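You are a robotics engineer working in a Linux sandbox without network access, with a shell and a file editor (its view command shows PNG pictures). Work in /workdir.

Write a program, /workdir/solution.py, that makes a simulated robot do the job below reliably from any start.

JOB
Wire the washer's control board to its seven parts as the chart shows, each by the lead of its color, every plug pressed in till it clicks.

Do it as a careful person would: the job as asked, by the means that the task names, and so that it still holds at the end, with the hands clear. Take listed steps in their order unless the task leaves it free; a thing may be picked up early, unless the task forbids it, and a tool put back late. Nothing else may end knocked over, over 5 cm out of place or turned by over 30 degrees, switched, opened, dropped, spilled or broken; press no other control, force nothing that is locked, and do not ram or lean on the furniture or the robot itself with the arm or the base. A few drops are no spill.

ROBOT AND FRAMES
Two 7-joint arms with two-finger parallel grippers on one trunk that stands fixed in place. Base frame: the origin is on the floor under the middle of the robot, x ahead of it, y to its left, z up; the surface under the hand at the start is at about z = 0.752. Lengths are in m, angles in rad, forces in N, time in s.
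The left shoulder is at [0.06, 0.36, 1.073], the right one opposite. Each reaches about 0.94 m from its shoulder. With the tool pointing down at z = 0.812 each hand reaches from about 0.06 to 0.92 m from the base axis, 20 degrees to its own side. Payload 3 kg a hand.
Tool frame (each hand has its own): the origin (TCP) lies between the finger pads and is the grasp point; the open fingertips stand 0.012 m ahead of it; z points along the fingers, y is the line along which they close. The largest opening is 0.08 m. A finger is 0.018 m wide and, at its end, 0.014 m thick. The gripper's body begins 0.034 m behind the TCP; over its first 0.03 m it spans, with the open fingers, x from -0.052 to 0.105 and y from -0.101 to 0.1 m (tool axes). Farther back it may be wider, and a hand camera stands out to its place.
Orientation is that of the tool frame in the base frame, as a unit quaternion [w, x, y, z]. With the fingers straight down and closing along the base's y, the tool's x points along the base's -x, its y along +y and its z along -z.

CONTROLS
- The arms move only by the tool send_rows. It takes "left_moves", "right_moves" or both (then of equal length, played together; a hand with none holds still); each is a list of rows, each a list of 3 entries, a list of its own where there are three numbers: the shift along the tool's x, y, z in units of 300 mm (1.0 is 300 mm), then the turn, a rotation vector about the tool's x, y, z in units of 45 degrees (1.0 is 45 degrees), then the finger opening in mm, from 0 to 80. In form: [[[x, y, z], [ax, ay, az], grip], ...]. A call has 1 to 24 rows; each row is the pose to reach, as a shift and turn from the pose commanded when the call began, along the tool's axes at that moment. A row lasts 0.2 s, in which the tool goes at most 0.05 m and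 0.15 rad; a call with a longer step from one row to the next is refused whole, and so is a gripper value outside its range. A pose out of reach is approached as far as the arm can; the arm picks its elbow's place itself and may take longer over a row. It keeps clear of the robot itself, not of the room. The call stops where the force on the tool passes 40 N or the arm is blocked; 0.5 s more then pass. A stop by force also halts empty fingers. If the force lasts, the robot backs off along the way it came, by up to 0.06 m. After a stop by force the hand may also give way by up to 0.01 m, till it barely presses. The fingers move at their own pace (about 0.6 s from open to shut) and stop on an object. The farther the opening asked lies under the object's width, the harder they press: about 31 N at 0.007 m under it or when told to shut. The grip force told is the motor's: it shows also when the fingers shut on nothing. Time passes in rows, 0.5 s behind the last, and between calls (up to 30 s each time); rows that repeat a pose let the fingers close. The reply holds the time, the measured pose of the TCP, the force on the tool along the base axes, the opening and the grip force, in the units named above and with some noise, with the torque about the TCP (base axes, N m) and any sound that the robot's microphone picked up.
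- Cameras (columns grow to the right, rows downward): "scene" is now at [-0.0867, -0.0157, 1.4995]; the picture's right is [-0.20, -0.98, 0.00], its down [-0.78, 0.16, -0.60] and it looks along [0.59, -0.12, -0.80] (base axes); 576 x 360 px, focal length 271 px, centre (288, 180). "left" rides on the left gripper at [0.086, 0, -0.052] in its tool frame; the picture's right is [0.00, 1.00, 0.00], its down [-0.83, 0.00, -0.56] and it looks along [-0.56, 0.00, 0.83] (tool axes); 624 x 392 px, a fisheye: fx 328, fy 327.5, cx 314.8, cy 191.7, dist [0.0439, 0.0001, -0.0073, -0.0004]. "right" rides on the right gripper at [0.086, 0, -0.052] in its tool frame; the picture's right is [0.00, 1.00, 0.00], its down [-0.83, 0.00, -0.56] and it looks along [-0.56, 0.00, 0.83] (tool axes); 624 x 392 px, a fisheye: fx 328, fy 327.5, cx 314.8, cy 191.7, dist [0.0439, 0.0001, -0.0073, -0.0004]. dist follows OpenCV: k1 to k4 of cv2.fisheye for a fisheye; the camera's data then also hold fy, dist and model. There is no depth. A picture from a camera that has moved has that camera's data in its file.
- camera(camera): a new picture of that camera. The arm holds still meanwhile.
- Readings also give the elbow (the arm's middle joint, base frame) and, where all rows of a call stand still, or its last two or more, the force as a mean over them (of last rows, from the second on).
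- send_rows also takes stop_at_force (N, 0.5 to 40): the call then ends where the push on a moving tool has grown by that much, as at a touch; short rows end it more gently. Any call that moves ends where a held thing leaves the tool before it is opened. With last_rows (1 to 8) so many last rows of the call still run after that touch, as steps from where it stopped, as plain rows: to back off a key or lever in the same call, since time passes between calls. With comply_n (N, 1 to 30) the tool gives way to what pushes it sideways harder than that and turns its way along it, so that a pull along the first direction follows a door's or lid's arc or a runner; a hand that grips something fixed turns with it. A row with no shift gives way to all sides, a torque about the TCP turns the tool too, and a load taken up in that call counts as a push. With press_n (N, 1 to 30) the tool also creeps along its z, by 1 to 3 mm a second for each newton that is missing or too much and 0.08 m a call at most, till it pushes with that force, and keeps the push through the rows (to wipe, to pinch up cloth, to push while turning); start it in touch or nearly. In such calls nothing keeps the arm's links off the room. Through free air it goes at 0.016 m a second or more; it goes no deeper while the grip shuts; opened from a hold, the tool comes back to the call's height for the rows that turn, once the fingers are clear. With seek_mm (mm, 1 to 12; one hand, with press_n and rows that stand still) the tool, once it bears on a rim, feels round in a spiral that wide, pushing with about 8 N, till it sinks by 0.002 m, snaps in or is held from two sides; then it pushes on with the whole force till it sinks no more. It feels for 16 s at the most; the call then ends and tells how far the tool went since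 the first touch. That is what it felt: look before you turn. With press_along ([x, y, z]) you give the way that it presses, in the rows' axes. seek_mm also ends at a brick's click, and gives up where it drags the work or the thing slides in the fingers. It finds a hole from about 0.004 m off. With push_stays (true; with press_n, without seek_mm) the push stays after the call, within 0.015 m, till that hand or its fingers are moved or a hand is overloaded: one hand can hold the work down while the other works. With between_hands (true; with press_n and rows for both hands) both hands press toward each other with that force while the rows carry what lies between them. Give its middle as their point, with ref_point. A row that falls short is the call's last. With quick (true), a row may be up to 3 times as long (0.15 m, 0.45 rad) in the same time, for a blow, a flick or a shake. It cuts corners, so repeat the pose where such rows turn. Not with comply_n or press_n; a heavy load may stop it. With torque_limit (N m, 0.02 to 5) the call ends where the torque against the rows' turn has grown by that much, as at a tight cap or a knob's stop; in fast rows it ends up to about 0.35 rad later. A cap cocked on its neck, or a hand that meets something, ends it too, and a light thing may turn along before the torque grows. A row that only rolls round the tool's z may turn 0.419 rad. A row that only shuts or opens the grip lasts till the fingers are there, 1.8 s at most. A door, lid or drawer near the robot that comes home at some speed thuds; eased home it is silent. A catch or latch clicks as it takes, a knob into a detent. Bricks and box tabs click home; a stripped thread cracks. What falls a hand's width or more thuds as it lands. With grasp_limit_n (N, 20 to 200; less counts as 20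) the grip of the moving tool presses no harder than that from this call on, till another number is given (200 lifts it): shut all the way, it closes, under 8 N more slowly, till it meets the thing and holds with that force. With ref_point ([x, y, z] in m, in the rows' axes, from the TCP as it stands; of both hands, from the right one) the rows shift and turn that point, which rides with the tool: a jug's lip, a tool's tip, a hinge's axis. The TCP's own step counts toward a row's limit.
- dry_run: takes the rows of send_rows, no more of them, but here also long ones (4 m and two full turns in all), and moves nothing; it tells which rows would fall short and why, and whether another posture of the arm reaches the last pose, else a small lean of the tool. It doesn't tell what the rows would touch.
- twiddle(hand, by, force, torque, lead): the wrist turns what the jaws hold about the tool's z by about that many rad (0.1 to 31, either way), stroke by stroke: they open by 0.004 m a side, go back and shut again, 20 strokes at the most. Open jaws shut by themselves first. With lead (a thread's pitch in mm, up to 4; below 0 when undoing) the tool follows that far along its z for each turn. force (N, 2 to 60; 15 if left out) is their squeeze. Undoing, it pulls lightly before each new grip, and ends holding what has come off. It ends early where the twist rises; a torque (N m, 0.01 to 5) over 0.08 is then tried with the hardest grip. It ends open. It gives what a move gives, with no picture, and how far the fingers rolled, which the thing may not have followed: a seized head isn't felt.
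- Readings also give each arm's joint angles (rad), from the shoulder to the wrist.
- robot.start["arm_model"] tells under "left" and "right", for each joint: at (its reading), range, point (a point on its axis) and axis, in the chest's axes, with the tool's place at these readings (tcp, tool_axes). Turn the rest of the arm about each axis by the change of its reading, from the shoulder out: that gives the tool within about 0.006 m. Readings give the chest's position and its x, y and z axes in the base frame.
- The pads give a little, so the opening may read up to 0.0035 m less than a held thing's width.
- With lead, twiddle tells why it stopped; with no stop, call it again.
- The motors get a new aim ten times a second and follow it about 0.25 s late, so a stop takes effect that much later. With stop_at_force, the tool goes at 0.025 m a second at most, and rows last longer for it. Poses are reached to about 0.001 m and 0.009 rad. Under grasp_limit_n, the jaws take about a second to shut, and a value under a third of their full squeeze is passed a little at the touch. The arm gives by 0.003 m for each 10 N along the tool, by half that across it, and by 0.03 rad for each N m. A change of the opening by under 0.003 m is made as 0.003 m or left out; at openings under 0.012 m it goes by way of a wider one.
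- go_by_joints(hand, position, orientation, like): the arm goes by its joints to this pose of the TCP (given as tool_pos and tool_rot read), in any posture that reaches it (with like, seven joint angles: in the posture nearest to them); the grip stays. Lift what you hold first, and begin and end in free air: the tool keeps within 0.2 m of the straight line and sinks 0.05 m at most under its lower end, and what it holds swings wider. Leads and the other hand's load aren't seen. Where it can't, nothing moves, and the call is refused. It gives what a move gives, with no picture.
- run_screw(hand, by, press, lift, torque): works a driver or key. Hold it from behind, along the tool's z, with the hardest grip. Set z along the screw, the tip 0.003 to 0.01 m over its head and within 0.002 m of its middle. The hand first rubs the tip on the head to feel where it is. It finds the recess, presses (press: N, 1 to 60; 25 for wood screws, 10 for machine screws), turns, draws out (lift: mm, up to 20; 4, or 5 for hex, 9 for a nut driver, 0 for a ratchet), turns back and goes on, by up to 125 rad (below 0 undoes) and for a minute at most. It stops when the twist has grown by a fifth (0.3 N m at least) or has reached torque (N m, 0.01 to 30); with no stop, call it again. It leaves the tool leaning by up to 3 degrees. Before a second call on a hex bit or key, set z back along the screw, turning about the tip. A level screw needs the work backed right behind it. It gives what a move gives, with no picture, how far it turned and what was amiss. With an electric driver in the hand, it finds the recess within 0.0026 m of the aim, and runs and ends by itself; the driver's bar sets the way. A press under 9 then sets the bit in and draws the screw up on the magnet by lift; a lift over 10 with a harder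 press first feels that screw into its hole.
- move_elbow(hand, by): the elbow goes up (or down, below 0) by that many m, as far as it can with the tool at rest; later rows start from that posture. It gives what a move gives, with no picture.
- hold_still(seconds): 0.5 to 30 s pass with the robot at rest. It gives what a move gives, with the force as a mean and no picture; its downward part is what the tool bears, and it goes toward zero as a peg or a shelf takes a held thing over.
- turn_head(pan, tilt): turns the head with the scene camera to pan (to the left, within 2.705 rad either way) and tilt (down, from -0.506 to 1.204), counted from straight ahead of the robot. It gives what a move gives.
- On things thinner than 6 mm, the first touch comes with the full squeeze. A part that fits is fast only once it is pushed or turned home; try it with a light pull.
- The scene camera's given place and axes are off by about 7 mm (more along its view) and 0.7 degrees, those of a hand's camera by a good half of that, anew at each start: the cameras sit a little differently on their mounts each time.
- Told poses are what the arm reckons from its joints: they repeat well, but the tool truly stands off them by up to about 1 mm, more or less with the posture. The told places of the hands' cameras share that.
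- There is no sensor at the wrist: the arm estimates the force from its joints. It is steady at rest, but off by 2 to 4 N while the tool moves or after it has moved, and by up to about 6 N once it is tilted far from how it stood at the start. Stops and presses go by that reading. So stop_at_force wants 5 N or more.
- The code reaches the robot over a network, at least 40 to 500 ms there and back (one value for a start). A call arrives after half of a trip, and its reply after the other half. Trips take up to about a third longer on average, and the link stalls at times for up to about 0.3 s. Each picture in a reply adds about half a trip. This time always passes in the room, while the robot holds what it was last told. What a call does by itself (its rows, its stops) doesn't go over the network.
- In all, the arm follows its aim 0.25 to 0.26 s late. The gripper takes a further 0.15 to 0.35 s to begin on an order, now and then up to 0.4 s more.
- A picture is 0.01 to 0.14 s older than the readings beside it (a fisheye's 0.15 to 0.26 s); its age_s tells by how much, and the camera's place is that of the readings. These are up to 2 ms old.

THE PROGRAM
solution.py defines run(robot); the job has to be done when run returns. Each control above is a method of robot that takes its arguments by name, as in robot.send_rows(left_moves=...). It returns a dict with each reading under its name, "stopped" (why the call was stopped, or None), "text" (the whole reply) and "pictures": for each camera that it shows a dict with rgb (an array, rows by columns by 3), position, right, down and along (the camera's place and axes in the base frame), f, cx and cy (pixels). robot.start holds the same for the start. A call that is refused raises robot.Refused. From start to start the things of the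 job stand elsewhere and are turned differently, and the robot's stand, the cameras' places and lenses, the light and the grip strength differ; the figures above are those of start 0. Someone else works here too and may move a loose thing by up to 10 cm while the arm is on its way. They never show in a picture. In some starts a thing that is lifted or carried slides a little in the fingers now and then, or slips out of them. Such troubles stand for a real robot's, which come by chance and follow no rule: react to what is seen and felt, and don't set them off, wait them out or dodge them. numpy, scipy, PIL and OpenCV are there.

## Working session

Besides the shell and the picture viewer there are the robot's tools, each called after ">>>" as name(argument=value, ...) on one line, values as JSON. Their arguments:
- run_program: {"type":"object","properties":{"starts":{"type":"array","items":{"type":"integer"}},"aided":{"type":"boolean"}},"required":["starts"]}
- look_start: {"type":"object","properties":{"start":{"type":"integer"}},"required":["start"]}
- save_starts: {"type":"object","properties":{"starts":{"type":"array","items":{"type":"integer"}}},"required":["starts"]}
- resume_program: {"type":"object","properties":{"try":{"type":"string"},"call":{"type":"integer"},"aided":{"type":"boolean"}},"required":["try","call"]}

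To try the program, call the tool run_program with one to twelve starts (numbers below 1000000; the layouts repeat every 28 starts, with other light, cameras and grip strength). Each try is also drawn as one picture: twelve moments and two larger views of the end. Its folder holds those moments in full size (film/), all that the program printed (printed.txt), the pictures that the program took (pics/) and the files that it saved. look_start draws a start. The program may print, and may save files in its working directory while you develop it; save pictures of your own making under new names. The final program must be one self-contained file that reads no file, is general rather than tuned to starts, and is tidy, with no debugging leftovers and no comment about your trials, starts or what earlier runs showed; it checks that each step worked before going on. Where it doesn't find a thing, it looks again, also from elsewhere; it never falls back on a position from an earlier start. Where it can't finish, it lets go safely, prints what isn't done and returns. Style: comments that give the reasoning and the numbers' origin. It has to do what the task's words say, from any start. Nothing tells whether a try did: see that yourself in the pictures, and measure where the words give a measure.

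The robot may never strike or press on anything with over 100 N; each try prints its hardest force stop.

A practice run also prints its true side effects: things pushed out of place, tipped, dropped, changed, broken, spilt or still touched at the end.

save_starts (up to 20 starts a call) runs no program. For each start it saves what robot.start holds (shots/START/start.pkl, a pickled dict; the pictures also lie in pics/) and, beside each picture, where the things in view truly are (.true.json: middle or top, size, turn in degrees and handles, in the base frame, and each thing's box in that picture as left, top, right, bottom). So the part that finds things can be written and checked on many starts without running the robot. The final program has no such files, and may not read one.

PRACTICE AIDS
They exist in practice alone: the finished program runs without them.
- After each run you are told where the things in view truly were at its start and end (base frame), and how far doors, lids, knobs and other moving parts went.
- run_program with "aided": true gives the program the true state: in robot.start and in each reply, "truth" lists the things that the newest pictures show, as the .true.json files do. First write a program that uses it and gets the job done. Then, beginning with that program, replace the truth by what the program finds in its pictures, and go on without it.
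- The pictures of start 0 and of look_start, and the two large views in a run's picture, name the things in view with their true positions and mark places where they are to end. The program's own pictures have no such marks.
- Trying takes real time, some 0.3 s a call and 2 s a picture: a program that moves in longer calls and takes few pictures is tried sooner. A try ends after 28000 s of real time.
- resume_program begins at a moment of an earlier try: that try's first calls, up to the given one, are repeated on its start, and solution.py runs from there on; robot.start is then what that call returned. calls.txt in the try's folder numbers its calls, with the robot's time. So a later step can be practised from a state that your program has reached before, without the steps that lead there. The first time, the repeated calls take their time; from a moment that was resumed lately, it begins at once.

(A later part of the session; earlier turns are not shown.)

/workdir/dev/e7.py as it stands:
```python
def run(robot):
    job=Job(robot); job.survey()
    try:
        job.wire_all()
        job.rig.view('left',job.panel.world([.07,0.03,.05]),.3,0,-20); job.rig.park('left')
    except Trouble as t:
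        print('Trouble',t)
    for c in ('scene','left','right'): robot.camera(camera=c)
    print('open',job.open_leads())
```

>>> run_program(starts=[0,1,2,3,4,5,6,7])

```text
start 0: the program ran to its end; ended at 779 s after 312 calls; force stops 0; side effects: wb green lead b is still touched; wb green lead is still touched; picture: runs/014_start0/film.png
truly, at the start (base frame, m): yellow lead middle [0.547, 0.31, 0.745]; yellow plug middle [0.547, 0.206, 0.748], turned -78.0 degrees; yellow plug middle [0.586, 0.215, 0.748], turned -138.0 degrees; red lead middle [0.578, -0.47, 0.743]; red plug middle [0.507, -0.392, 0.748], turned -65.0 degrees; red plug middle [0.544, -0.373, 0.748], turned -66.0 degrees; purple lead middle [0.377, -0.509, 0.743]; purple plug middle [0.342, -0.411, 0.748], turned -82.0 degrees; purple plug middle [0.383, -0.405, 0.748], turned -79.0 degrees; blue lead middle [0.355, 0.284, 0.743]; blue plug middle [0.365, 0.181, 0.748], turned -75.0 degrees; blue plug middle [0.405, 0.193, 0.748], turned -72.0 degrees; green lead middle [0.725, 0.278, 0.743]; green plug middle [0.656, 0.2, 0.748], turned -119.0 degrees; green plug middle [0.692, 0.179, 0.748], turned -123.0 degrees; orange lead middle [0.521, 0.31, 0.744]
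truly, at the end (base frame, m): yellow lead middle [0.455, -0.056, 0.829]; yellow plug middle [0.483, -0.094, 0.772], turned -139.0 degrees; yellow plug middle [0.479, -0.144, 0.779], turned -128.0 degrees; red lead middle [0.578, -0.47, 0.743]; red plug middle [0.507, -0.392, 0.748], turned -65.0 degrees; red plug middle [0.544, -0.373, 0.748], turned -66.0 degrees; blue lead middle [0.561, -0.11, 0.823]; blue plug middle [0.61, -0.1, 0.805], turned 0.0 degrees; blue plug middle [0.455, -0.142, 0.784], turned 180.0 degrees; green lead middle [0.556, -0.196, 0.819]; green plug middle [0.455, -0.226, 0.784], turned -178.0 degrees; green plug middle [0.605, -0.163, 0.842], turned 0.0 degrees; orange lead middle [0.564, -0.14, 0.819]; orange plug middle [0.455, -0.1, 0.784], turned -180.0 degrees; orange plug middle [0.61, -0.224, 0.804], turned 1.0 degrees; black lead middle [0.647, -0.481, 0.743]
Trouble gave up
open ['red', 'yellow', 'green', 'purple', 'black']

start 1: the program crashed; ended at 3 s after 1 calls; force stops 0; side effects: none; picture: runs/014_start1/film.png
truly, at the start (base frame, m): yellow lead middle [0.674, 0.418, 0.743]; yellow plug middle [0.63, 0.324, 0.748], turned -103.0 degrees; yellow plug middle [0.671, 0.315, 0.748], turned -101.0 degrees; red lead middle [0.541, -0.405, 0.745]; red plug middle [0.575, -0.307, 0.748], turned -123.0 degrees; red plug middle [0.612, -0.329, 0.748], turned -119.0 degrees; purple lead middle [0.545, -0.396, 0.744]; purple plug middle [0.478, -0.318, 0.748], turned -64.0 degrees; purple plug middle [0.516, -0.295, 0.748], turned 118.0 degrees; blue lead middle [0.516, 0.375, 0.743]; blue plug middle [0.462, 0.287, 0.748], turned -112.0 degrees; blue plug middle [0.501, 0.272, 0.748], turned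 -109.0 degrees; green lead middle [0.863, 0.367, 0.743]; green plug middle [0.803, 0.282, 0.748], turned -112.0 degrees; green plug middle [0.842, 0.265, 0.748], turned -116.0 degrees; orange lead middle [0.592, 0.371, 0.743]
truly, at the end (base frame, m): yellow lead middle [0.674, 0.418, 0.743]; yellow plug middle [0.63, 0.324, 0.748], turned -103.0 degrees; yellow plug middle [0.671, 0.315, 0.748], turned -101.0 degrees; red lead middle [0.541, -0.405, 0.745]; red plug middle [0.575, -0.307, 0.748], turned -123.0 degrees; red plug middle [0.612, -0.329, 0.748], turned -119.0 degrees; purple lead middle [0.545, -0.396, 0.744]; purple plug middle [0.478, -0.318, 0.748], turned -64.0 degrees; purple plug middle [0.516, -0.295, 0.748], turned 118.0 degrees; blue lead middle [0.516, 0.375, 0.743]; blue plug middle [0.462, 0.287, 0.748], turned -112.0 degrees; blue plug middle [0.501, 0.272, 0.748], turned -109.0 degrees; green lead middle [0.863, 0.367, 0.743]; green plug middle [0.803, 0.282, 0.748], turned -112.0 degrees; green plug middle [0.842, 0.265, 0.748], turned -116.0 degrees; orange lead middle [0.592, 0.371, 0.743]
Traceback (most recent call last):
  File "solution.py", line 954, in run
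    job=Job(robot); job.survey()
                    ~~~~~~~~~~^^
  File "solution.py", line 934, in g
    try: return f(self,*a,**k)
                ~^^^^^^^^^^^^^
  File "solution.py", line 576, in survey
    rough = find_panel(rig.view("left", rough.world([0.06, 0.05, 0.045]), 0.36, rough.yaw, -20))
                                        ^^^^^^^^^^^
AttributeError: 'NoneType' object has no attribute 'world'

start 2: the program ran to its end; ended at 912 s after 484 calls; force stops 0; side effects: none; picture: runs/014_start2/film.png
truly, at the start (base frame, m): yellow lead middle [0.604, 0.376, 0.743]; yellow plug middle [0.573, 0.277, 0.748], turned -95.0 degrees; yellow plug middle [0.615, 0.273, 0.748], turned -93.0 degrees; red lead middle [0.602, -0.466, 0.744]; red plug middle [0.546, -0.378, 0.748], turned -28.0 degrees; red plug middle [0.585, -0.364, 0.748], turned -69.0 degrees; purple lead middle [0.376, -0.392, 0.743]; purple plug middle [0.4, -0.291, 0.748], turned -115.0 degrees; purple plug middle [0.438, -0.309, 0.748], turned -84.0 degrees; blue lead middle [0.445, 0.347, 0.744]; blue plug middle [0.396, 0.261, 0.748], turned -113.0 degrees; blue plug middle [0.433, 0.24, 0.748], turned -106.0 degrees; green lead middle [0.769, 0.325, 0.743]; green plug middle [0.721, 0.233, 0.748], turned -104.0 degrees; green plug middle [0.762, 0.221, 0.748], turned -108.0 degrees; orange lead middle [0.474, 0.338, 0.744]
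truly, at the end (base frame, m): yellow lead middle [0.603, 0.077, 0.804]; yellow plug middle [0.66, 0.136, 0.804], turned 180.0 degrees; yellow plug middle [0.505, 0.034, 0.784], turned 0.0 degrees; red lead middle [0.612, -0.002, 0.834]; red plug middle [0.505, -0.008, 0.784], turned 0.0 degrees; red plug middle [0.66, 0.074, 0.804], turned 180.0 degrees; purple lead middle [0.376, -0.392, 0.743]; purple plug middle [0.4, -0.291, 0.748], turned -115.0 degrees; purple plug middle [0.438, -0.309, 0.748], turned -84.0 degrees; blue lead middle [0.609, -0.055, 0.821]; blue plug middle [0.661, -0.051, 0.805], turned 0.0 degrees; blue plug middle [0.505, -0.092, 0.784], turned -180.0 degrees; green lead middle [0.607, -0.148, 0.803]; green plug middle [0.505, -0.176, 0.784], turned -180.0 degrees; green plug middle [0.66, -0.112, 0.804], turned -1.0 degrees; orange lead middle [0.617, -0.092, 0.826]
Trouble the left hand fell short by 0.005 m and 0.01 rad
open ['purple']

start 3: the program ran to its end; ended at 1219 s after 791 calls; force stops 1, the hardest at 40 N; side effects: none; picture: runs/014_start3/film.png
truly, at the start (base frame, m): yellow lead middle [0.501, 0.349, 0.744]; yellow plug middle [0.483, 0.244, 0.748], turned 166.0 degrees; yellow plug middle [0.52, 0.25, 0.748], turned -120.0 degrees; red lead middle [0.466, -0.429, 0.743]; red plug middle [0.424, -0.334, 0.748], turned -80.0 degrees; red plug middle [0.465, -0.325, 0.748], turned -81.0 degrees; purple lead middle [0.336, -0.434, 0.743]; purple plug middle [0.331, -0.331, 0.748], turned -99.0 degrees; purple plug middle [0.372, -0.337, 0.748], turned -96.0 degrees; blue lead middle [0.281, 0.331, 0.743]; blue plug middle [0.293, 0.228, 0.748], turned -80.0 degrees; blue plug middle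 [0.333, 0.241, 0.748], turned -73.0 degrees; green lead middle [0.556, 0.341, 0.744]; green plug middle [0.571, 0.238, 0.748], turned -56.0 degrees; green plug middle [0.61, 0.253, 0.748], turned -30.0 degrees; orange lead middle [0.435, 0.347, 0.743]
truly, at the end (base frame, m): yellow lead middle [0.584, 0.281, 0.758]; yellow plug middle [0.493, 0.247, 0.748], turned 116.0 degrees; yellow plug middle [0.501, 0.217, 0.748], turned 129.0 degrees; red lead middle [0.514, 0.014, 0.821]; red plug middle [0.56, 0.074, 0.804], turned 180.0 degrees; red plug middle [0.405, -0.008, 0.784], turned 0.0 degrees; purple lead middle [0.506, 0.034, 0.819]; purple plug middle [0.56, 0.012, 0.806], turned 180.0 degrees; purple plug middle [0.405, 0.076, 0.784], turned 0.0 degrees; blue lead middle [0.508, -0.062, 0.816]; blue plug middle [0.56, -0.05, 0.804], turned 0.0 degrees; blue plug middle [0.405, -0.092, 0.784], turned -180.0 degrees; green lead middle [0.508, -0.151, 0.806]; green plug middle [0.405, -0.176, 0.784], turned -179.0 degrees; green plug middle [0.561, -0.112, 0.805], turned 0.0 degrees; orange lead middle [0.511, -0.093, 0.816]
open ['yellow']

start 4: the program ran to its end; ended at 873 s after 452 calls; force stops 0; side effects: wb green lead b is still touched; wb green lead is still touched; picture: runs/014_start4/film.png
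truly, at the start (base frame, m): yellow lead middle [0.461, 0.43, 0.743]; yellow plug middle [0.442, 0.328, 0.748], turned -88.0 degrees; yellow plug middle [0.484, 0.329, 0.748], turned -86.0 degrees; red lead middle [0.39, -0.33, 0.743]; red plug middle [0.386, -0.226, 0.748], turned -101.0 degrees; red plug middle [0.427, -0.232, 0.748], turned -103.0 degrees; purple lead middle [0.309, -0.33, 0.743]; purple plug middle [0.295, -0.228, 0.748], turned -94.0 degrees; purple plug middle [0.337, -0.23, 0.748], turned -91.0 degrees; blue lead middle [0.324, 0.434, 0.744]; blue plug middle [0.265, 0.35, 0.748], turned -146.0 degrees; blue plug middle [0.303, 0.332, 0.748], turned -129.0 degrees; green lead middle [0.58, 0.415, 0.743]; green plug middle [0.532, 0.323, 0.748], turned -104.0 degrees; green plug middle [0.573, 0.311, 0.748], turned -108.0 degrees; orange lead middle [0.367, 0.438, 0.744]
truly, at the end (base frame, m): yellow lead middle [0.466, 0.156, 0.831]; yellow plug middle [0.355, 0.134, 0.784], turned 0.0 degrees; yellow plug middle [0.51, 0.236, 0.804], turned 180.0 degrees; red lead middle [0.39, -0.33, 0.743]; red plug middle [0.386, -0.226, 0.748], turned -101.0 degrees; red plug middle [0.427, -0.232, 0.748], turned -103.0 degrees; purple lead middle [0.309, -0.33, 0.743]; purple plug middle [0.295, -0.228, 0.748], turned -94.0 degrees; purple plug middle [0.337, -0.23, 0.748], turned -91.0 degrees; blue lead middle [0.46, -0.005, 0.818]; blue plug middle [0.355, 0.008, 0.784], turned 0.0 degrees; blue plug middle [0.51, 0.05, 0.804], turned 179.0 degrees; green lead middle [0.46, -0.042, 0.821]; green plug middle [0.355, -0.076, 0.784], turned 180.0 degrees; green plug middle [0.51, -0.012, 0.835], turned 1.0 degrees; orange lead middle [0.461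, 0.001, 0.826]
Trouble gave up
open ['red', 'green', 'purple', 'black']

start 5: the program ran to its end; ended at 875 s after 388 calls; force stops 0; side effects: wb green lead a is still touched; wb green lead is still touched; picture: runs/014_start5/film.png
truly, at the start (base frame, m): yellow lead middle [0.602, 0.398, 0.743]; yellow plug middle [0.537, 0.317, 0.748], turned -117.0 degrees; yellow plug middle [0.574, 0.298, 0.748], turned -115.0 degrees; red lead middle [0.461, -0.37, 0.743]; red plug middle [0.489, -0.27, 0.748], turned -120.0 degrees; red plug middle [0.526, -0.289, 0.748], turned -121.0 degrees; purple lead middle [0.358, -0.408, 0.743]; purple plug middle [0.36, -0.304, 0.748], turned -103.0 degrees; purple plug middle [0.401, -0.313, 0.748], turned -100.0 degrees; blue lead middle [0.391, 0.365, 0.743]; blue plug middle [0.371, 0.263, 0.748], turned -92.0 degrees; blue plug middle [0.413, 0.263, 0.748], turned -89.0 degrees; green lead middle [0.72, 0.33, 0.743]; green plug middle [0.722, 0.226, 0.748], turned -76.0 degrees; green plug middle [0.762, 0.236, 0.748], turned -80.0 degrees; orange lead middle [0.467, 0.377, 0.743]
truly, at the end (base frame, m): yellow lead middle [0.557, 0.124, 0.811]; yellow plug middle [0.61, 0.186, 0.804], turned 180.0 degrees; yellow plug middle [0.455, 0.084, 0.784], turned 0.0 degrees; red lead middle [0.461, -0.37, 0.743]; red plug middle [0.489, -0.27, 0.748], turned -120.0 degrees; red plug middle [0.526, -0.289, 0.748], turned -121.0 degrees; purple lead middle [0.358, -0.408, 0.743]; purple plug middle [0.36, -0.304, 0.748], turned -103.0 degrees; purple plug middle [0.401, -0.313, 0.748], turned -100.0 degrees; blue lead middle [0.561, -0.055, 0.82]; blue plug middle [0.455, -0.042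, 0.784], turned 0.0 degrees; blue plug middle [0.61, 0.0, 0.804], turned 180.0 degrees; green lead middle [0.554, -0.085, 0.836]; green plug middle [0.606, -0.07, 0.844], turned 0.0 degrees; green plug middle [0.455, -0.126, 0.784], turned -179.0 degrees; orange lead middle [0.565, -0.041, 0.819]
Trouble gave up
open ['red', 'green', 'purple', 'black']

start 6: the program ran to its end; ended at 742 s after 392 calls; force stops 0; side effects: wb green lead a is still touched; wb green lead is still touched; picture: runs/014_start6/film.png
truly, at the start (base frame, m): yellow lead middle [0.567, 0.379, 0.743]; yellow plug middle [0.535, 0.28, 0.748], turned -96.0 degrees; yellow plug middle [0.577, 0.276, 0.748], turned -94.0 degrees; red lead middle [0.506, -0.414, 0.743]; red plug middle [0.487, -0.312, 0.748], turned -94.0 degrees; red plug middle [0.529, -0.313, 0.748], turned -95.0 degrees; purple lead middle [0.362, -0.315, 0.743]; purple plug middle [0.341, -0.213, 0.748], turned -90.0 degrees; purple plug middle [0.383, -0.213, 0.748], turned -87.0 degrees; blue lead middle [0.365, 0.4, 0.743]; blue plug middle [0.359, 0.296, 0.748], turned -84.0 degrees; blue plug middle [0.401, 0.302, 0.748], turned -81.0 degrees; green lead middle [0.737, 0.364, 0.743]; green plug middle [0.711, 0.264, 0.748], turned -92.0 degrees; green plug middle [0.753, 0.262, 0.748], turned -96.0 degrees; orange lead middle [0.48, 0.393, 0.743]
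truly, at the end (base frame, m): yellow lead middle [0.556, 0.124, 0.812]; yellow plug middle [0.61, 0.186, 0.804], turned 180.0 degrees; yellow plug middle [0.455, 0.084, 0.784], turned 0.0 degrees; red lead middle [0.506, -0.414, 0.743]; red plug middle [0.487, -0.312, 0.748], turned -94.0 degrees; red plug middle [0.529, -0.313, 0.748], turned -95.0 degrees; purple lead middle [0.362, -0.315, 0.743]; purple plug middle [0.341, -0.213, 0.748], turned -90.0 degrees; purple plug middle [0.383, -0.213, 0.748], turned -87.0 degrees; blue lead middle [0.563, -0.054, 0.822]; blue plug middle [0.455, -0.042, 0.784], turned 0.0 degrees; blue plug middle [0.61, 0.0, 0.804], turned 179.0 degrees; green lead middle [0.551, -0.083, 0.833]; green plug middle [0.607, -0.068, 0.845], turned 0.0 degrees; green plug middle [0.455, -0.126, 0.784], turned -180.0 degrees; orange lead middle [0.563, -0.04, 0.818]
Trouble gave up
open ['red', 'green', 'purple', 'black']

start 7: the program crashed; ended at 16 s after 8 calls; force stops 0; side effects: none; picture: runs/014_start7/film.png
truly, at the start (base frame, m): yellow lead middle [0.73, 0.367, 0.743]; yellow plug middle [0.69, 0.271, 0.748], turned -100.0 degrees; yellow plug middle [0.732, 0.263, 0.748], turned -98.0 degrees; red lead middle [0.651, -0.404, 0.743]; red plug middle [0.619, -0.305, 0.748], turned -86.0 degrees; red plug middle [0.661, -0.3, 0.748], turned -87.0 degrees; purple lead middle [0.507, -0.261, 0.743]; purple plug middle [0.489, -0.159, 0.748], turned -92.0 degrees; purple plug middle [0.531, -0.16, 0.748], turned -89.0 degrees; blue lead middle [0.549, 0.376, 0.745]; blue plug middle [0.498, 0.285, 0.748], turned -103.0 degrees; blue plug middle [0.535, 0.274, 0.748], turned -107.0 degrees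; green lead middle [0.869, 0.384, 0.743]; green plug middle [0.816, 0.295, 0.748], turned -108.0 degrees; green plug middle [0.856, 0.281, 0.748], turned -112.0 degrees; orange lead middle [0.575, 0.369, 0.745]
truly, at the end (base frame, m): yellow lead middle [0.73, 0.367, 0.743]; yellow plug middle [0.69, 0.271, 0.748], turned -100.0 degrees; yellow plug middle [0.732, 0.263, 0.748], turned -98.0 degrees; red lead middle [0.651, -0.404, 0.743]; red plug middle [0.619, -0.305, 0.748], turned -86.0 degrees; red plug middle [0.661, -0.3, 0.748], turned -87.0 degrees; purple lead middle [0.507, -0.261, 0.743]; purple plug middle [0.489, -0.159, 0.748], turned -92.0 degrees; purple plug middle [0.531, -0.16, 0.748], turned -89.0 degrees; blue lead middle [0.549, 0.376, 0.745]; blue plug middle [0.498, 0.285, 0.748], turned -103.0 degrees; blue plug middle [0.535, 0.274, 0.748], turned -107.0 degrees; green lead middle [0.869, 0.384, 0.743]; green plug middle [0.816, 0.295, 0.748], turned -108.0 degrees; green plug middle [0.856, 0.281, 0.748], turned -112.0 degrees; orange lead middle [0.575, 0.369, 0.745]
Traceback (most recent call last):
  File "solution.py", line 954, in run
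    job=Job(robot); job.survey()
                    ~~~~~~~~~~^^
  File "solution.py", line 934, in g
    try: return f(self,*a,**k)
                ~^^^^^^^^^^^^^
  File "solution.py", line 580, in survey
    views[hand] = [rig.view(hand, rough.world([u, side * v, 0.045]), distance, rough.yaw + side * yaw, pitch)
                   ~~~~~~~~^^^^^^^^^^^^^^^^^^^^^^^^^^^^^^^^^^^^^^^^^^^^^^^^^^^^^^^^^^^^^^^^^^^^^^^^^^^^^^^^^^
  File "solution.py", line 519, in view
    self.move(**{hand: [Pose(target - axes @ (CAMERA_PLACE + distance * CAMERA_AXIS), axes)]})
    ~~~~~~~~~^^^^^^^^^^^^^^^^^^^^^^^^^^^^^^^^^^^^^^^^^^^^^^^^^^^^^^^^^^^^^^^^^^^^^^^^^^^^^^^^^
  File "solution.py", line 503, in move
    raise Trouble(stopped)
<run_path>.Trouble: the left hand fell short by 0.006 m and 0.05 rad
```

```bash
cd /workdir
for s in 0 2 3 4 5 6; do echo "== $s"; grep -E "TROUBLE|ELBOW|pop|thud|leaves|slip|left the" runs/014_start$s/log.txt | cut -c1-170 | awk '{k=$3$4$5$6$7$8$9; if(k!=p) print; p=k}' | head -30; done
```

```text
== 0
 180.1 #85    send_rows ['r'] stopped: None heard: thud [ 2. -1. -4.] [-4. -2. -1.] []
 547.4 #246  TROUBLE in insert : no click
 777.1 #309  TROUBLE in wire : gave up
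== 2
 431.4 #228  TROUBLE in straighten : the nose was missed
 614.0 #324  TROUBLE in insert : no click
 911.2 #481  TROUBLE in wire : the left hand fell short by 0.005 m and 0.01 rad
== 3
 137.6 #86  TROUBLE in straighten : the nose was missed
 393.7 #265  TROUBLE in insert : no click
 548.4 #352  TROUBLE in straighten : the nose was missed
 593.7 #385  TROUBLE in insert : no click
 623.1 #402  TROUBLE in take : something lies in the fingers' way
 623.1 #402  TROUBLE in shift : something lies in the fingers' way
 635.9 #410  TROUBLE in take : something lies in the fingers' way
 635.9 #410  TROUBLE in shift : something lies in the fingers' way
 648.8 #418  TROUBLE in take : something lies in the fingers' way
 648.8 #418  TROUBLE in shift : something lies in the fingers' way
 661.7 #426  TROUBLE in take : something lies in the fingers' way
 661.7 #426  TROUBLE in shift : something lies in the fingers' way
 674.5 #434  TROUBLE in take : something lies in the fingers' way
 674.5 #434  TROUBLE in shift : something lies in the fingers' way
 687.5 #442  TROUBLE in take : something lies in the fingers' way
 687.5 #442  TROUBLE in shift : something lies in the fingers' way
 700.3 #450  TROUBLE in take : something lies in the fingers' way
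 700.3 #450  TROUBLE in shift : something lies in the fingers' way
 713.4 #458  TROUBLE in take : something lies in the fingers' way
 713.4 #458  TROUBLE in shift : something lies in the fingers' way
1007.6 #646  TROUBLE in insert : no click
1077.3 #692  TROUBLE in take : something lies in the fingers' way
1077.3 #692  TROUBLE in shift : something lies in the fingers' way
1088.4 #700  TROUBLE in take : something lies in the fingers' way
1088.4 #700  TROUBLE in shift : something lies in the fingers' way
1099.6 #708  TROUBLE in take : something lies in the fingers' way
1099.6 #708  TROUBLE in shift : something lies in the fingers' way
1111.0 #716  TROUBLE in take : something lies in the fingers' way
1111.0 #716  TROUBLE in shift : something lies in the fingers' way
1122.3 #724  TROUBLE in take : something lies in the fingers' way
== 4
 158.3 #86  TROUBLE in straighten : the nose was missed
 645.0 #359  TROUBLE in insert : no click
 871.5 #449  TROUBLE in wire : gave up
== 5
 214.9 #101  TROUBLE in insert : no click
 873.2 #385  TROUBLE in wire : gave up
== 6
 266.6 #157  TROUBLE in straighten : the nose was missed
 569.1 #333  TROUBLE in insert : no click
 741.0 #389  TROUBLE in wire : gave up
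```

```bash
cd /workdir && ls && wc -l src/*.py dev/*.py && cat src/10_head.py src/20_picture.py
```

```text
dev
pics
runs
shots
solution.py
src
start0
v
   64 src/10_head.py
  168 src/20_picture.py
   24 src/30_colour.py
   33 src/35_chart.py
  133 src/40_plug.py
  111 src/50_rig.py
  357 src/60_job.py
   59 dev/base.py
    5 dev/cache9.py
   33 dev/cam.py
   62 dev/debug.py
   18 dev/e1.py
   24 dev/e2.py
   30 dev/e3.py
   43 dev/e4.py
   20 dev/e5.py
   28 dev/e6.py
    9 dev/e7.py
   15 dev/fits.py
   13 dev/mont.py
   48 dev/off.py
   12 dev/reach.py
   29 dev/t1.py
    8 dev/t10.py
   14 dev/t11.py
   11 dev/t12.py
    9 dev/t13.py
   28 dev/t14.py
   37 dev/t2.py
   15 dev/t3.py
   26 dev/t4.py
   14 dev/t5.py
   17 dev/t6.py
   23 dev/t7.py
    7 dev/t8.py
   12 dev/t9.py
 1559 total
"""Wires a washer's control board to its seven parts.

The leads lie flat, the sockets face up, and a hand cannot take a lying plug from behind. So:
one hand takes a plug at a slant; the other holds its metal nose like a vise while the first
takes it anew from behind; the second plug now hangs free and the other hand takes it there.
The first plug goes in, the second is straightened in the same way and goes in too.
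"""
import cv2
import numpy as np
from scipy.optimize import least_squares, linear_sum_assignment
from scipy.spatial.transform import Rotation

HANDS = ("left", "right")
OTHER = {"left": "right", "right": "left"}
SIDE = {"left": 1.0, "right": -1.0}
X, Y, Z = np.eye(3)

# The panel, as measured with the hand cameras. Its frame: the origin lies on the table under the
# board's middle socket, x points to the row of parts and y to the left. Sockets 0 to 6 are the
# board's and 7 to 13 the parts', each row from left to right; the places are the holes' mouths.
SOCKETS = np.array([[0.0, 0.042 * (3 - i), 0.039] for i in range(7)]
                   + [[0.155, 0.062 * (3 - i), 0.0586] for i in range(7)])
TABLE_Z = 0.74          # a first value only: the survey measures it from the sockets

# The plug, measured likewise. Its frame: the origin is the middle of the body's front face,
# z points along the nose and x along the nose's wide side.
BODY, BODY_LENGTH = 0.016, 0.023
NOSE_WIDE, NOSE_NARROW, NOSE_LENGTH = 0.012, 0.008, 0.014


def rad(degrees):
    return np.radians(degrees)


def turn(vector):
    """The rotation matrix of a rotation vector, or of each in an array."""
    return Rotation.from_rotvec(vector).as_matrix()


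def turn_vector(matrix):
    return Rotation.from_matrix(matrix).as_rotvec()


def unit(v):
    return v / (np.linalg.norm(v, axis=-1, keepdims=True) + 1e-12)


def attitude(yaw, pitch):
    """Tool axes, by degrees. At (0, 0) the fingers point down and the camera is on the robot's
    side; a positive pitch swings the fingers ahead and the camera down."""
    return turn(rad(yaw) * Z) @ turn(-rad(pitch) * Y) @ np.diag([-1.0, 1.0, -1.0])


def search(score, start, spread, rounds=12, count=200):
    """The parameters with the best score, by drawing clouds that close in on their best tenth.
    score takes an array of parameter rows and the share of the rounds that is done."""
    random = np.random.default_rng(0)
    best, cloud = np.array(start, float), np.diag(np.square(spread))
    for k in range(rounds):
        tried = random.multivariate_normal(best, cloud, count)
        tried[0] = best
        top = tried[np.argsort(-score(tried, k / (rounds - 1)))[:count // 10]]
        best, cloud = top.mean(0), 0.75 * np.cov(top.T) + 0.35 * cloud
    return best


# ---------------------------------------------------------------------------- pictures

class Picture:
    """A picture with its camera. mount corrects the told place (shift and turn, camera axes);
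    white is the colour that this camera gives to grey things."""

    def __init__(self, data, mount=np.zeros(6), white=np.ones(3)):
        self.data = data
        self.rgb = data["rgb"].astype(np.float32) / white.astype(np.float32)
        self.size = np.array(self.rgb.shape[1::-1])
        u, _, vt = np.linalg.svd(np.stack([data["right"], data["down"], data["along"]], 1))
        self.told = np.array(data["position"]), u @ vt
        self.focal = np.array([data["f"], data.get("fy", data["f"])])
        self.centre = np.array([data["cx"], data["cy"]])
        self.dist = data.get("dist")
        self.set_mount(mount)

    def set_mount(self, mount):
        place, axes = self.told
        self.place, self.axes = place + axes @ mount[:3], axes @ turn(mount[3:])

    def _stretch(self, angle):
        k, a2 = self.dist, angle * angle
        return 1 + a2 * (k[0] + a2 * (k[1] + a2 * (k[2] + a2 * k[3])))

    def project(self, points):
        q = (points - self.place) @ self.axes
        if self.dist is None:
            return self.centre + self.focal * q[..., :2] / np.maximum(q[..., 2:], 1e-3)
        r = np.hypot(q[..., :1], q[..., 1:2]) + 1e-9
        angle = np.minimum(np.arctan2(r, q[..., 2:]), 1.5)
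        return self.centre + self.focal * q[..., :2] * (angle * self._stretch(angle) / r)

    def ray(self, pixels):
        xy = (np.asarray(pixels, float) - self.centre) / self.focal
        r = np.linalg.norm(xy, axis=-1, keepdims=True) + 1e-9
        if self.dist is None:
            angle = np.arctan(r)
        else:
            angle = r
            for _ in range(6):
                angle = r / self._stretch(angle)
        return np.concatenate([xy * np.sin(angle) / r, np.cos(angle)], -1) @ self.axes.T

    def at_height(self, pixels, z):
        d = self.ray(pixels)
        return self.place + d * (z - self.place[2]) / d[..., 2:]

    def shows(self, points, margin=2):
        uv = self.project(points)
        return np.all((uv > margin) & (uv < self.size - 1 - margin), -1)

    def at(self, points, image=None):
        """What the picture (or an image derived from it) shows at these points in space."""
        return sample(self.rgb if image is None else image, self.project(points))


def sample(image, pixels):
    flat = pixels.reshape(-1, 2).astype(np.float32)
    count = len(flat)
    # cv2.remap takes only maps with sides under 32767, so the list is folded into rows.
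    flat = np.concatenate([flat, np.zeros((-count % 512, 2), np.float32)]).reshape(-1, 512, 2)
    values = cv2.remap(image, flat, None, cv2.INTER_LINEAR, borderMode=cv2.BORDER_REPLICATE)
    return values.reshape((-1,) + image.shape[2:])[:count].reshape(pixels.shape[:-1] + image.shape[2:])


def level_grid(xs, ys, z):
    gx, gy = np.meshgrid(xs, ys, indexing="ij")
    return np.stack([gx, gy, np.full_like(gx, z)], -1)


def ramp(value, low, high):
    return np.clip((value - low) / (high - low), 0, 1)


# ---------------------------------------------------------------------------- the panel

class Panel:
    def __init__(self, x, y, z, yaw):
        self.values = np.array([x, y, z, yaw])
        self.origin, self.axes, self.yaw = self.values[:3], turn(yaw * Z), np.degrees(yaw)
        self.sockets = self.world(SOCKETS)

    def world(self, local):
        return self.origin + np.asarray(local, float) @ self.axes.T

    def local(self, points):
        return (points - self.origin) @ self.axes


def find_panel(picture):
    """The panel's rough place, from the pattern of 14 dark holes in white blocks; or None."""
    step = 0.002
    xs, ys = np.arange(0.15, 1.0, step), np.arange(-0.6, 0.6, step)
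    holes = []
    for z in SOCKETS[[0, 7], 2]:
        light = np.log(picture.at(level_grid(xs, ys, TABLE_Z + z)).min(-1) + 20)
        smooth = cv2.blur(light, (3, 3))
        rim = np.min([np.roll(smooth, s, (0, 1)) for s in ((0, 4), (0, -4), (4, 0), (-5, 0))], 0)
        holes.append(cv2.dilate(ramp(rim - cv2.blur(light, (3, 4)), 0, 0.5), np.ones((3, 3))))
    best, panel = 11.0, None            # chance patterns reach 10 holes
    for yaw in rad(np.arange(-40, 41)):
        shifts = np.round(SOCKETS @ turn(yaw * Z).T / step).astype(int)
        score = sum(np.roll(holes[k // 7], -s[:2], (0, 1)) for k, s in enumerate(shifts))
        score = cv2.blur(score, (2, 2))
        i, j = np.unravel_index(score.argmax(), score.shape)
        if score[i, j] > best:
            best, panel = score[i, j], Panel(xs[i], ys[j], TABLE_Z, yaw)
    return panel


def hole_pixel(picture, guess):
    """The pixel of the middle of the hole that lies within 8 mm of guess, or None."""
    span = np.arange(-24, 25) * 0.0004
    patch = level_grid(span, span, 0.0)
    for _ in range(5):
        if not picture.shows(guess + patch[::48, ::48]).all():
            return None
        grey = picture.at(guess + patch).mean(-1)
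        dark, light = np.percentile(grey, [5, 75])
        if light < 1.6 * dark + 10:
            return None
        weight = ramp(grey, (dark + 5 * light) / 6 * 0.8 + dark * 0.2, (5 * dark + light) / 6)
        guess = guess + np.average(patch.reshape(-1, 3), 0, weight.ravel())
    # The hole measures 9 by 12.5 mm; anything dark at the patch's rim is something in the way.
    clear = max(weight[[0, -1]].max(), weight[:, [0, -1]].max()) < 0.4
    return picture.project(guess) if clear and 80 < weight.sum() * 0.16 < 150 else None


def calibrate(views, panel):
    """Fits the panel's place and both cameras' mounts to the holes in all views at once.
    Returns them with the rms miss in pixels; None if too few holes were seen."""
    seen = []
    for hand in HANDS:
        for picture in views[hand]:
            # The mount's error may put the holes 1 cm off, so each view is first matched alone.
            span = np.arange(-10, 11) * 0.002
            shifts = level_grid(span, span, 0.0).reshape(-1, 1, 3)
            light = np.log(cv2.GaussianBlur(picture.rgb.min(-1), (0, 0), 1.5) + 20)
            places = panel.sockets + shifts
            rim = np.min([picture.at(places + d, light) for d in (X * 0.009, X * -0.009, Y * 0.008, Y * -0.008)], 0)
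            shift = shifts[np.clip(rim - picture.at(places, light), 0, 1).sum(1).argmax(), 0]
            pixels = {k: hole_pixel(picture, s + shift) for k, s in enumerate(panel.sockets)}
            found = [k for k in pixels if pixels[k] is not None]
            if len(found) >= 5:
                seen.append((hand, picture, found, np.array([pixels[k] for k in found])))
    if min(sum(s[0] == hand for s in seen) for hand in HANDS) < 3:
        return None

    def misses(x):
        sockets, rows = Panel(*x[:4]).sockets, []
        for hand, picture, found, pixels in seen:
            picture.set_mount(x[4:10] if hand == "left" else x[10:])
            rows.append((picture.project(sockets[found]) - pixels).ravel())
        return np.concatenate(rows)

    fit = least_squares(misses, np.r_[panel.values, np.zeros(12)], x_scale=0.001, loss="soft_l1", f_scale=0.5)
    rms = np.sqrt(np.mean(np.minimum(misses(fit.x) ** 2, 4)))
    return Panel(*fit.x[:4]), {"left": fit.x[4:10], "right": fit.x[10:]}, rms


def white_of(picture, panel):
    """This camera's colour for the grey plate, read on the bare strip between the rows."""
    strip = panel.world(level_grid(np.linspace(0.06, 0.085, 6), np.linspace(-0.15, 0.15, 30), 0.01))
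    colour = np.median(picture.at(strip).reshape(-1, 3), 0)
    return colour / colour.mean()
```

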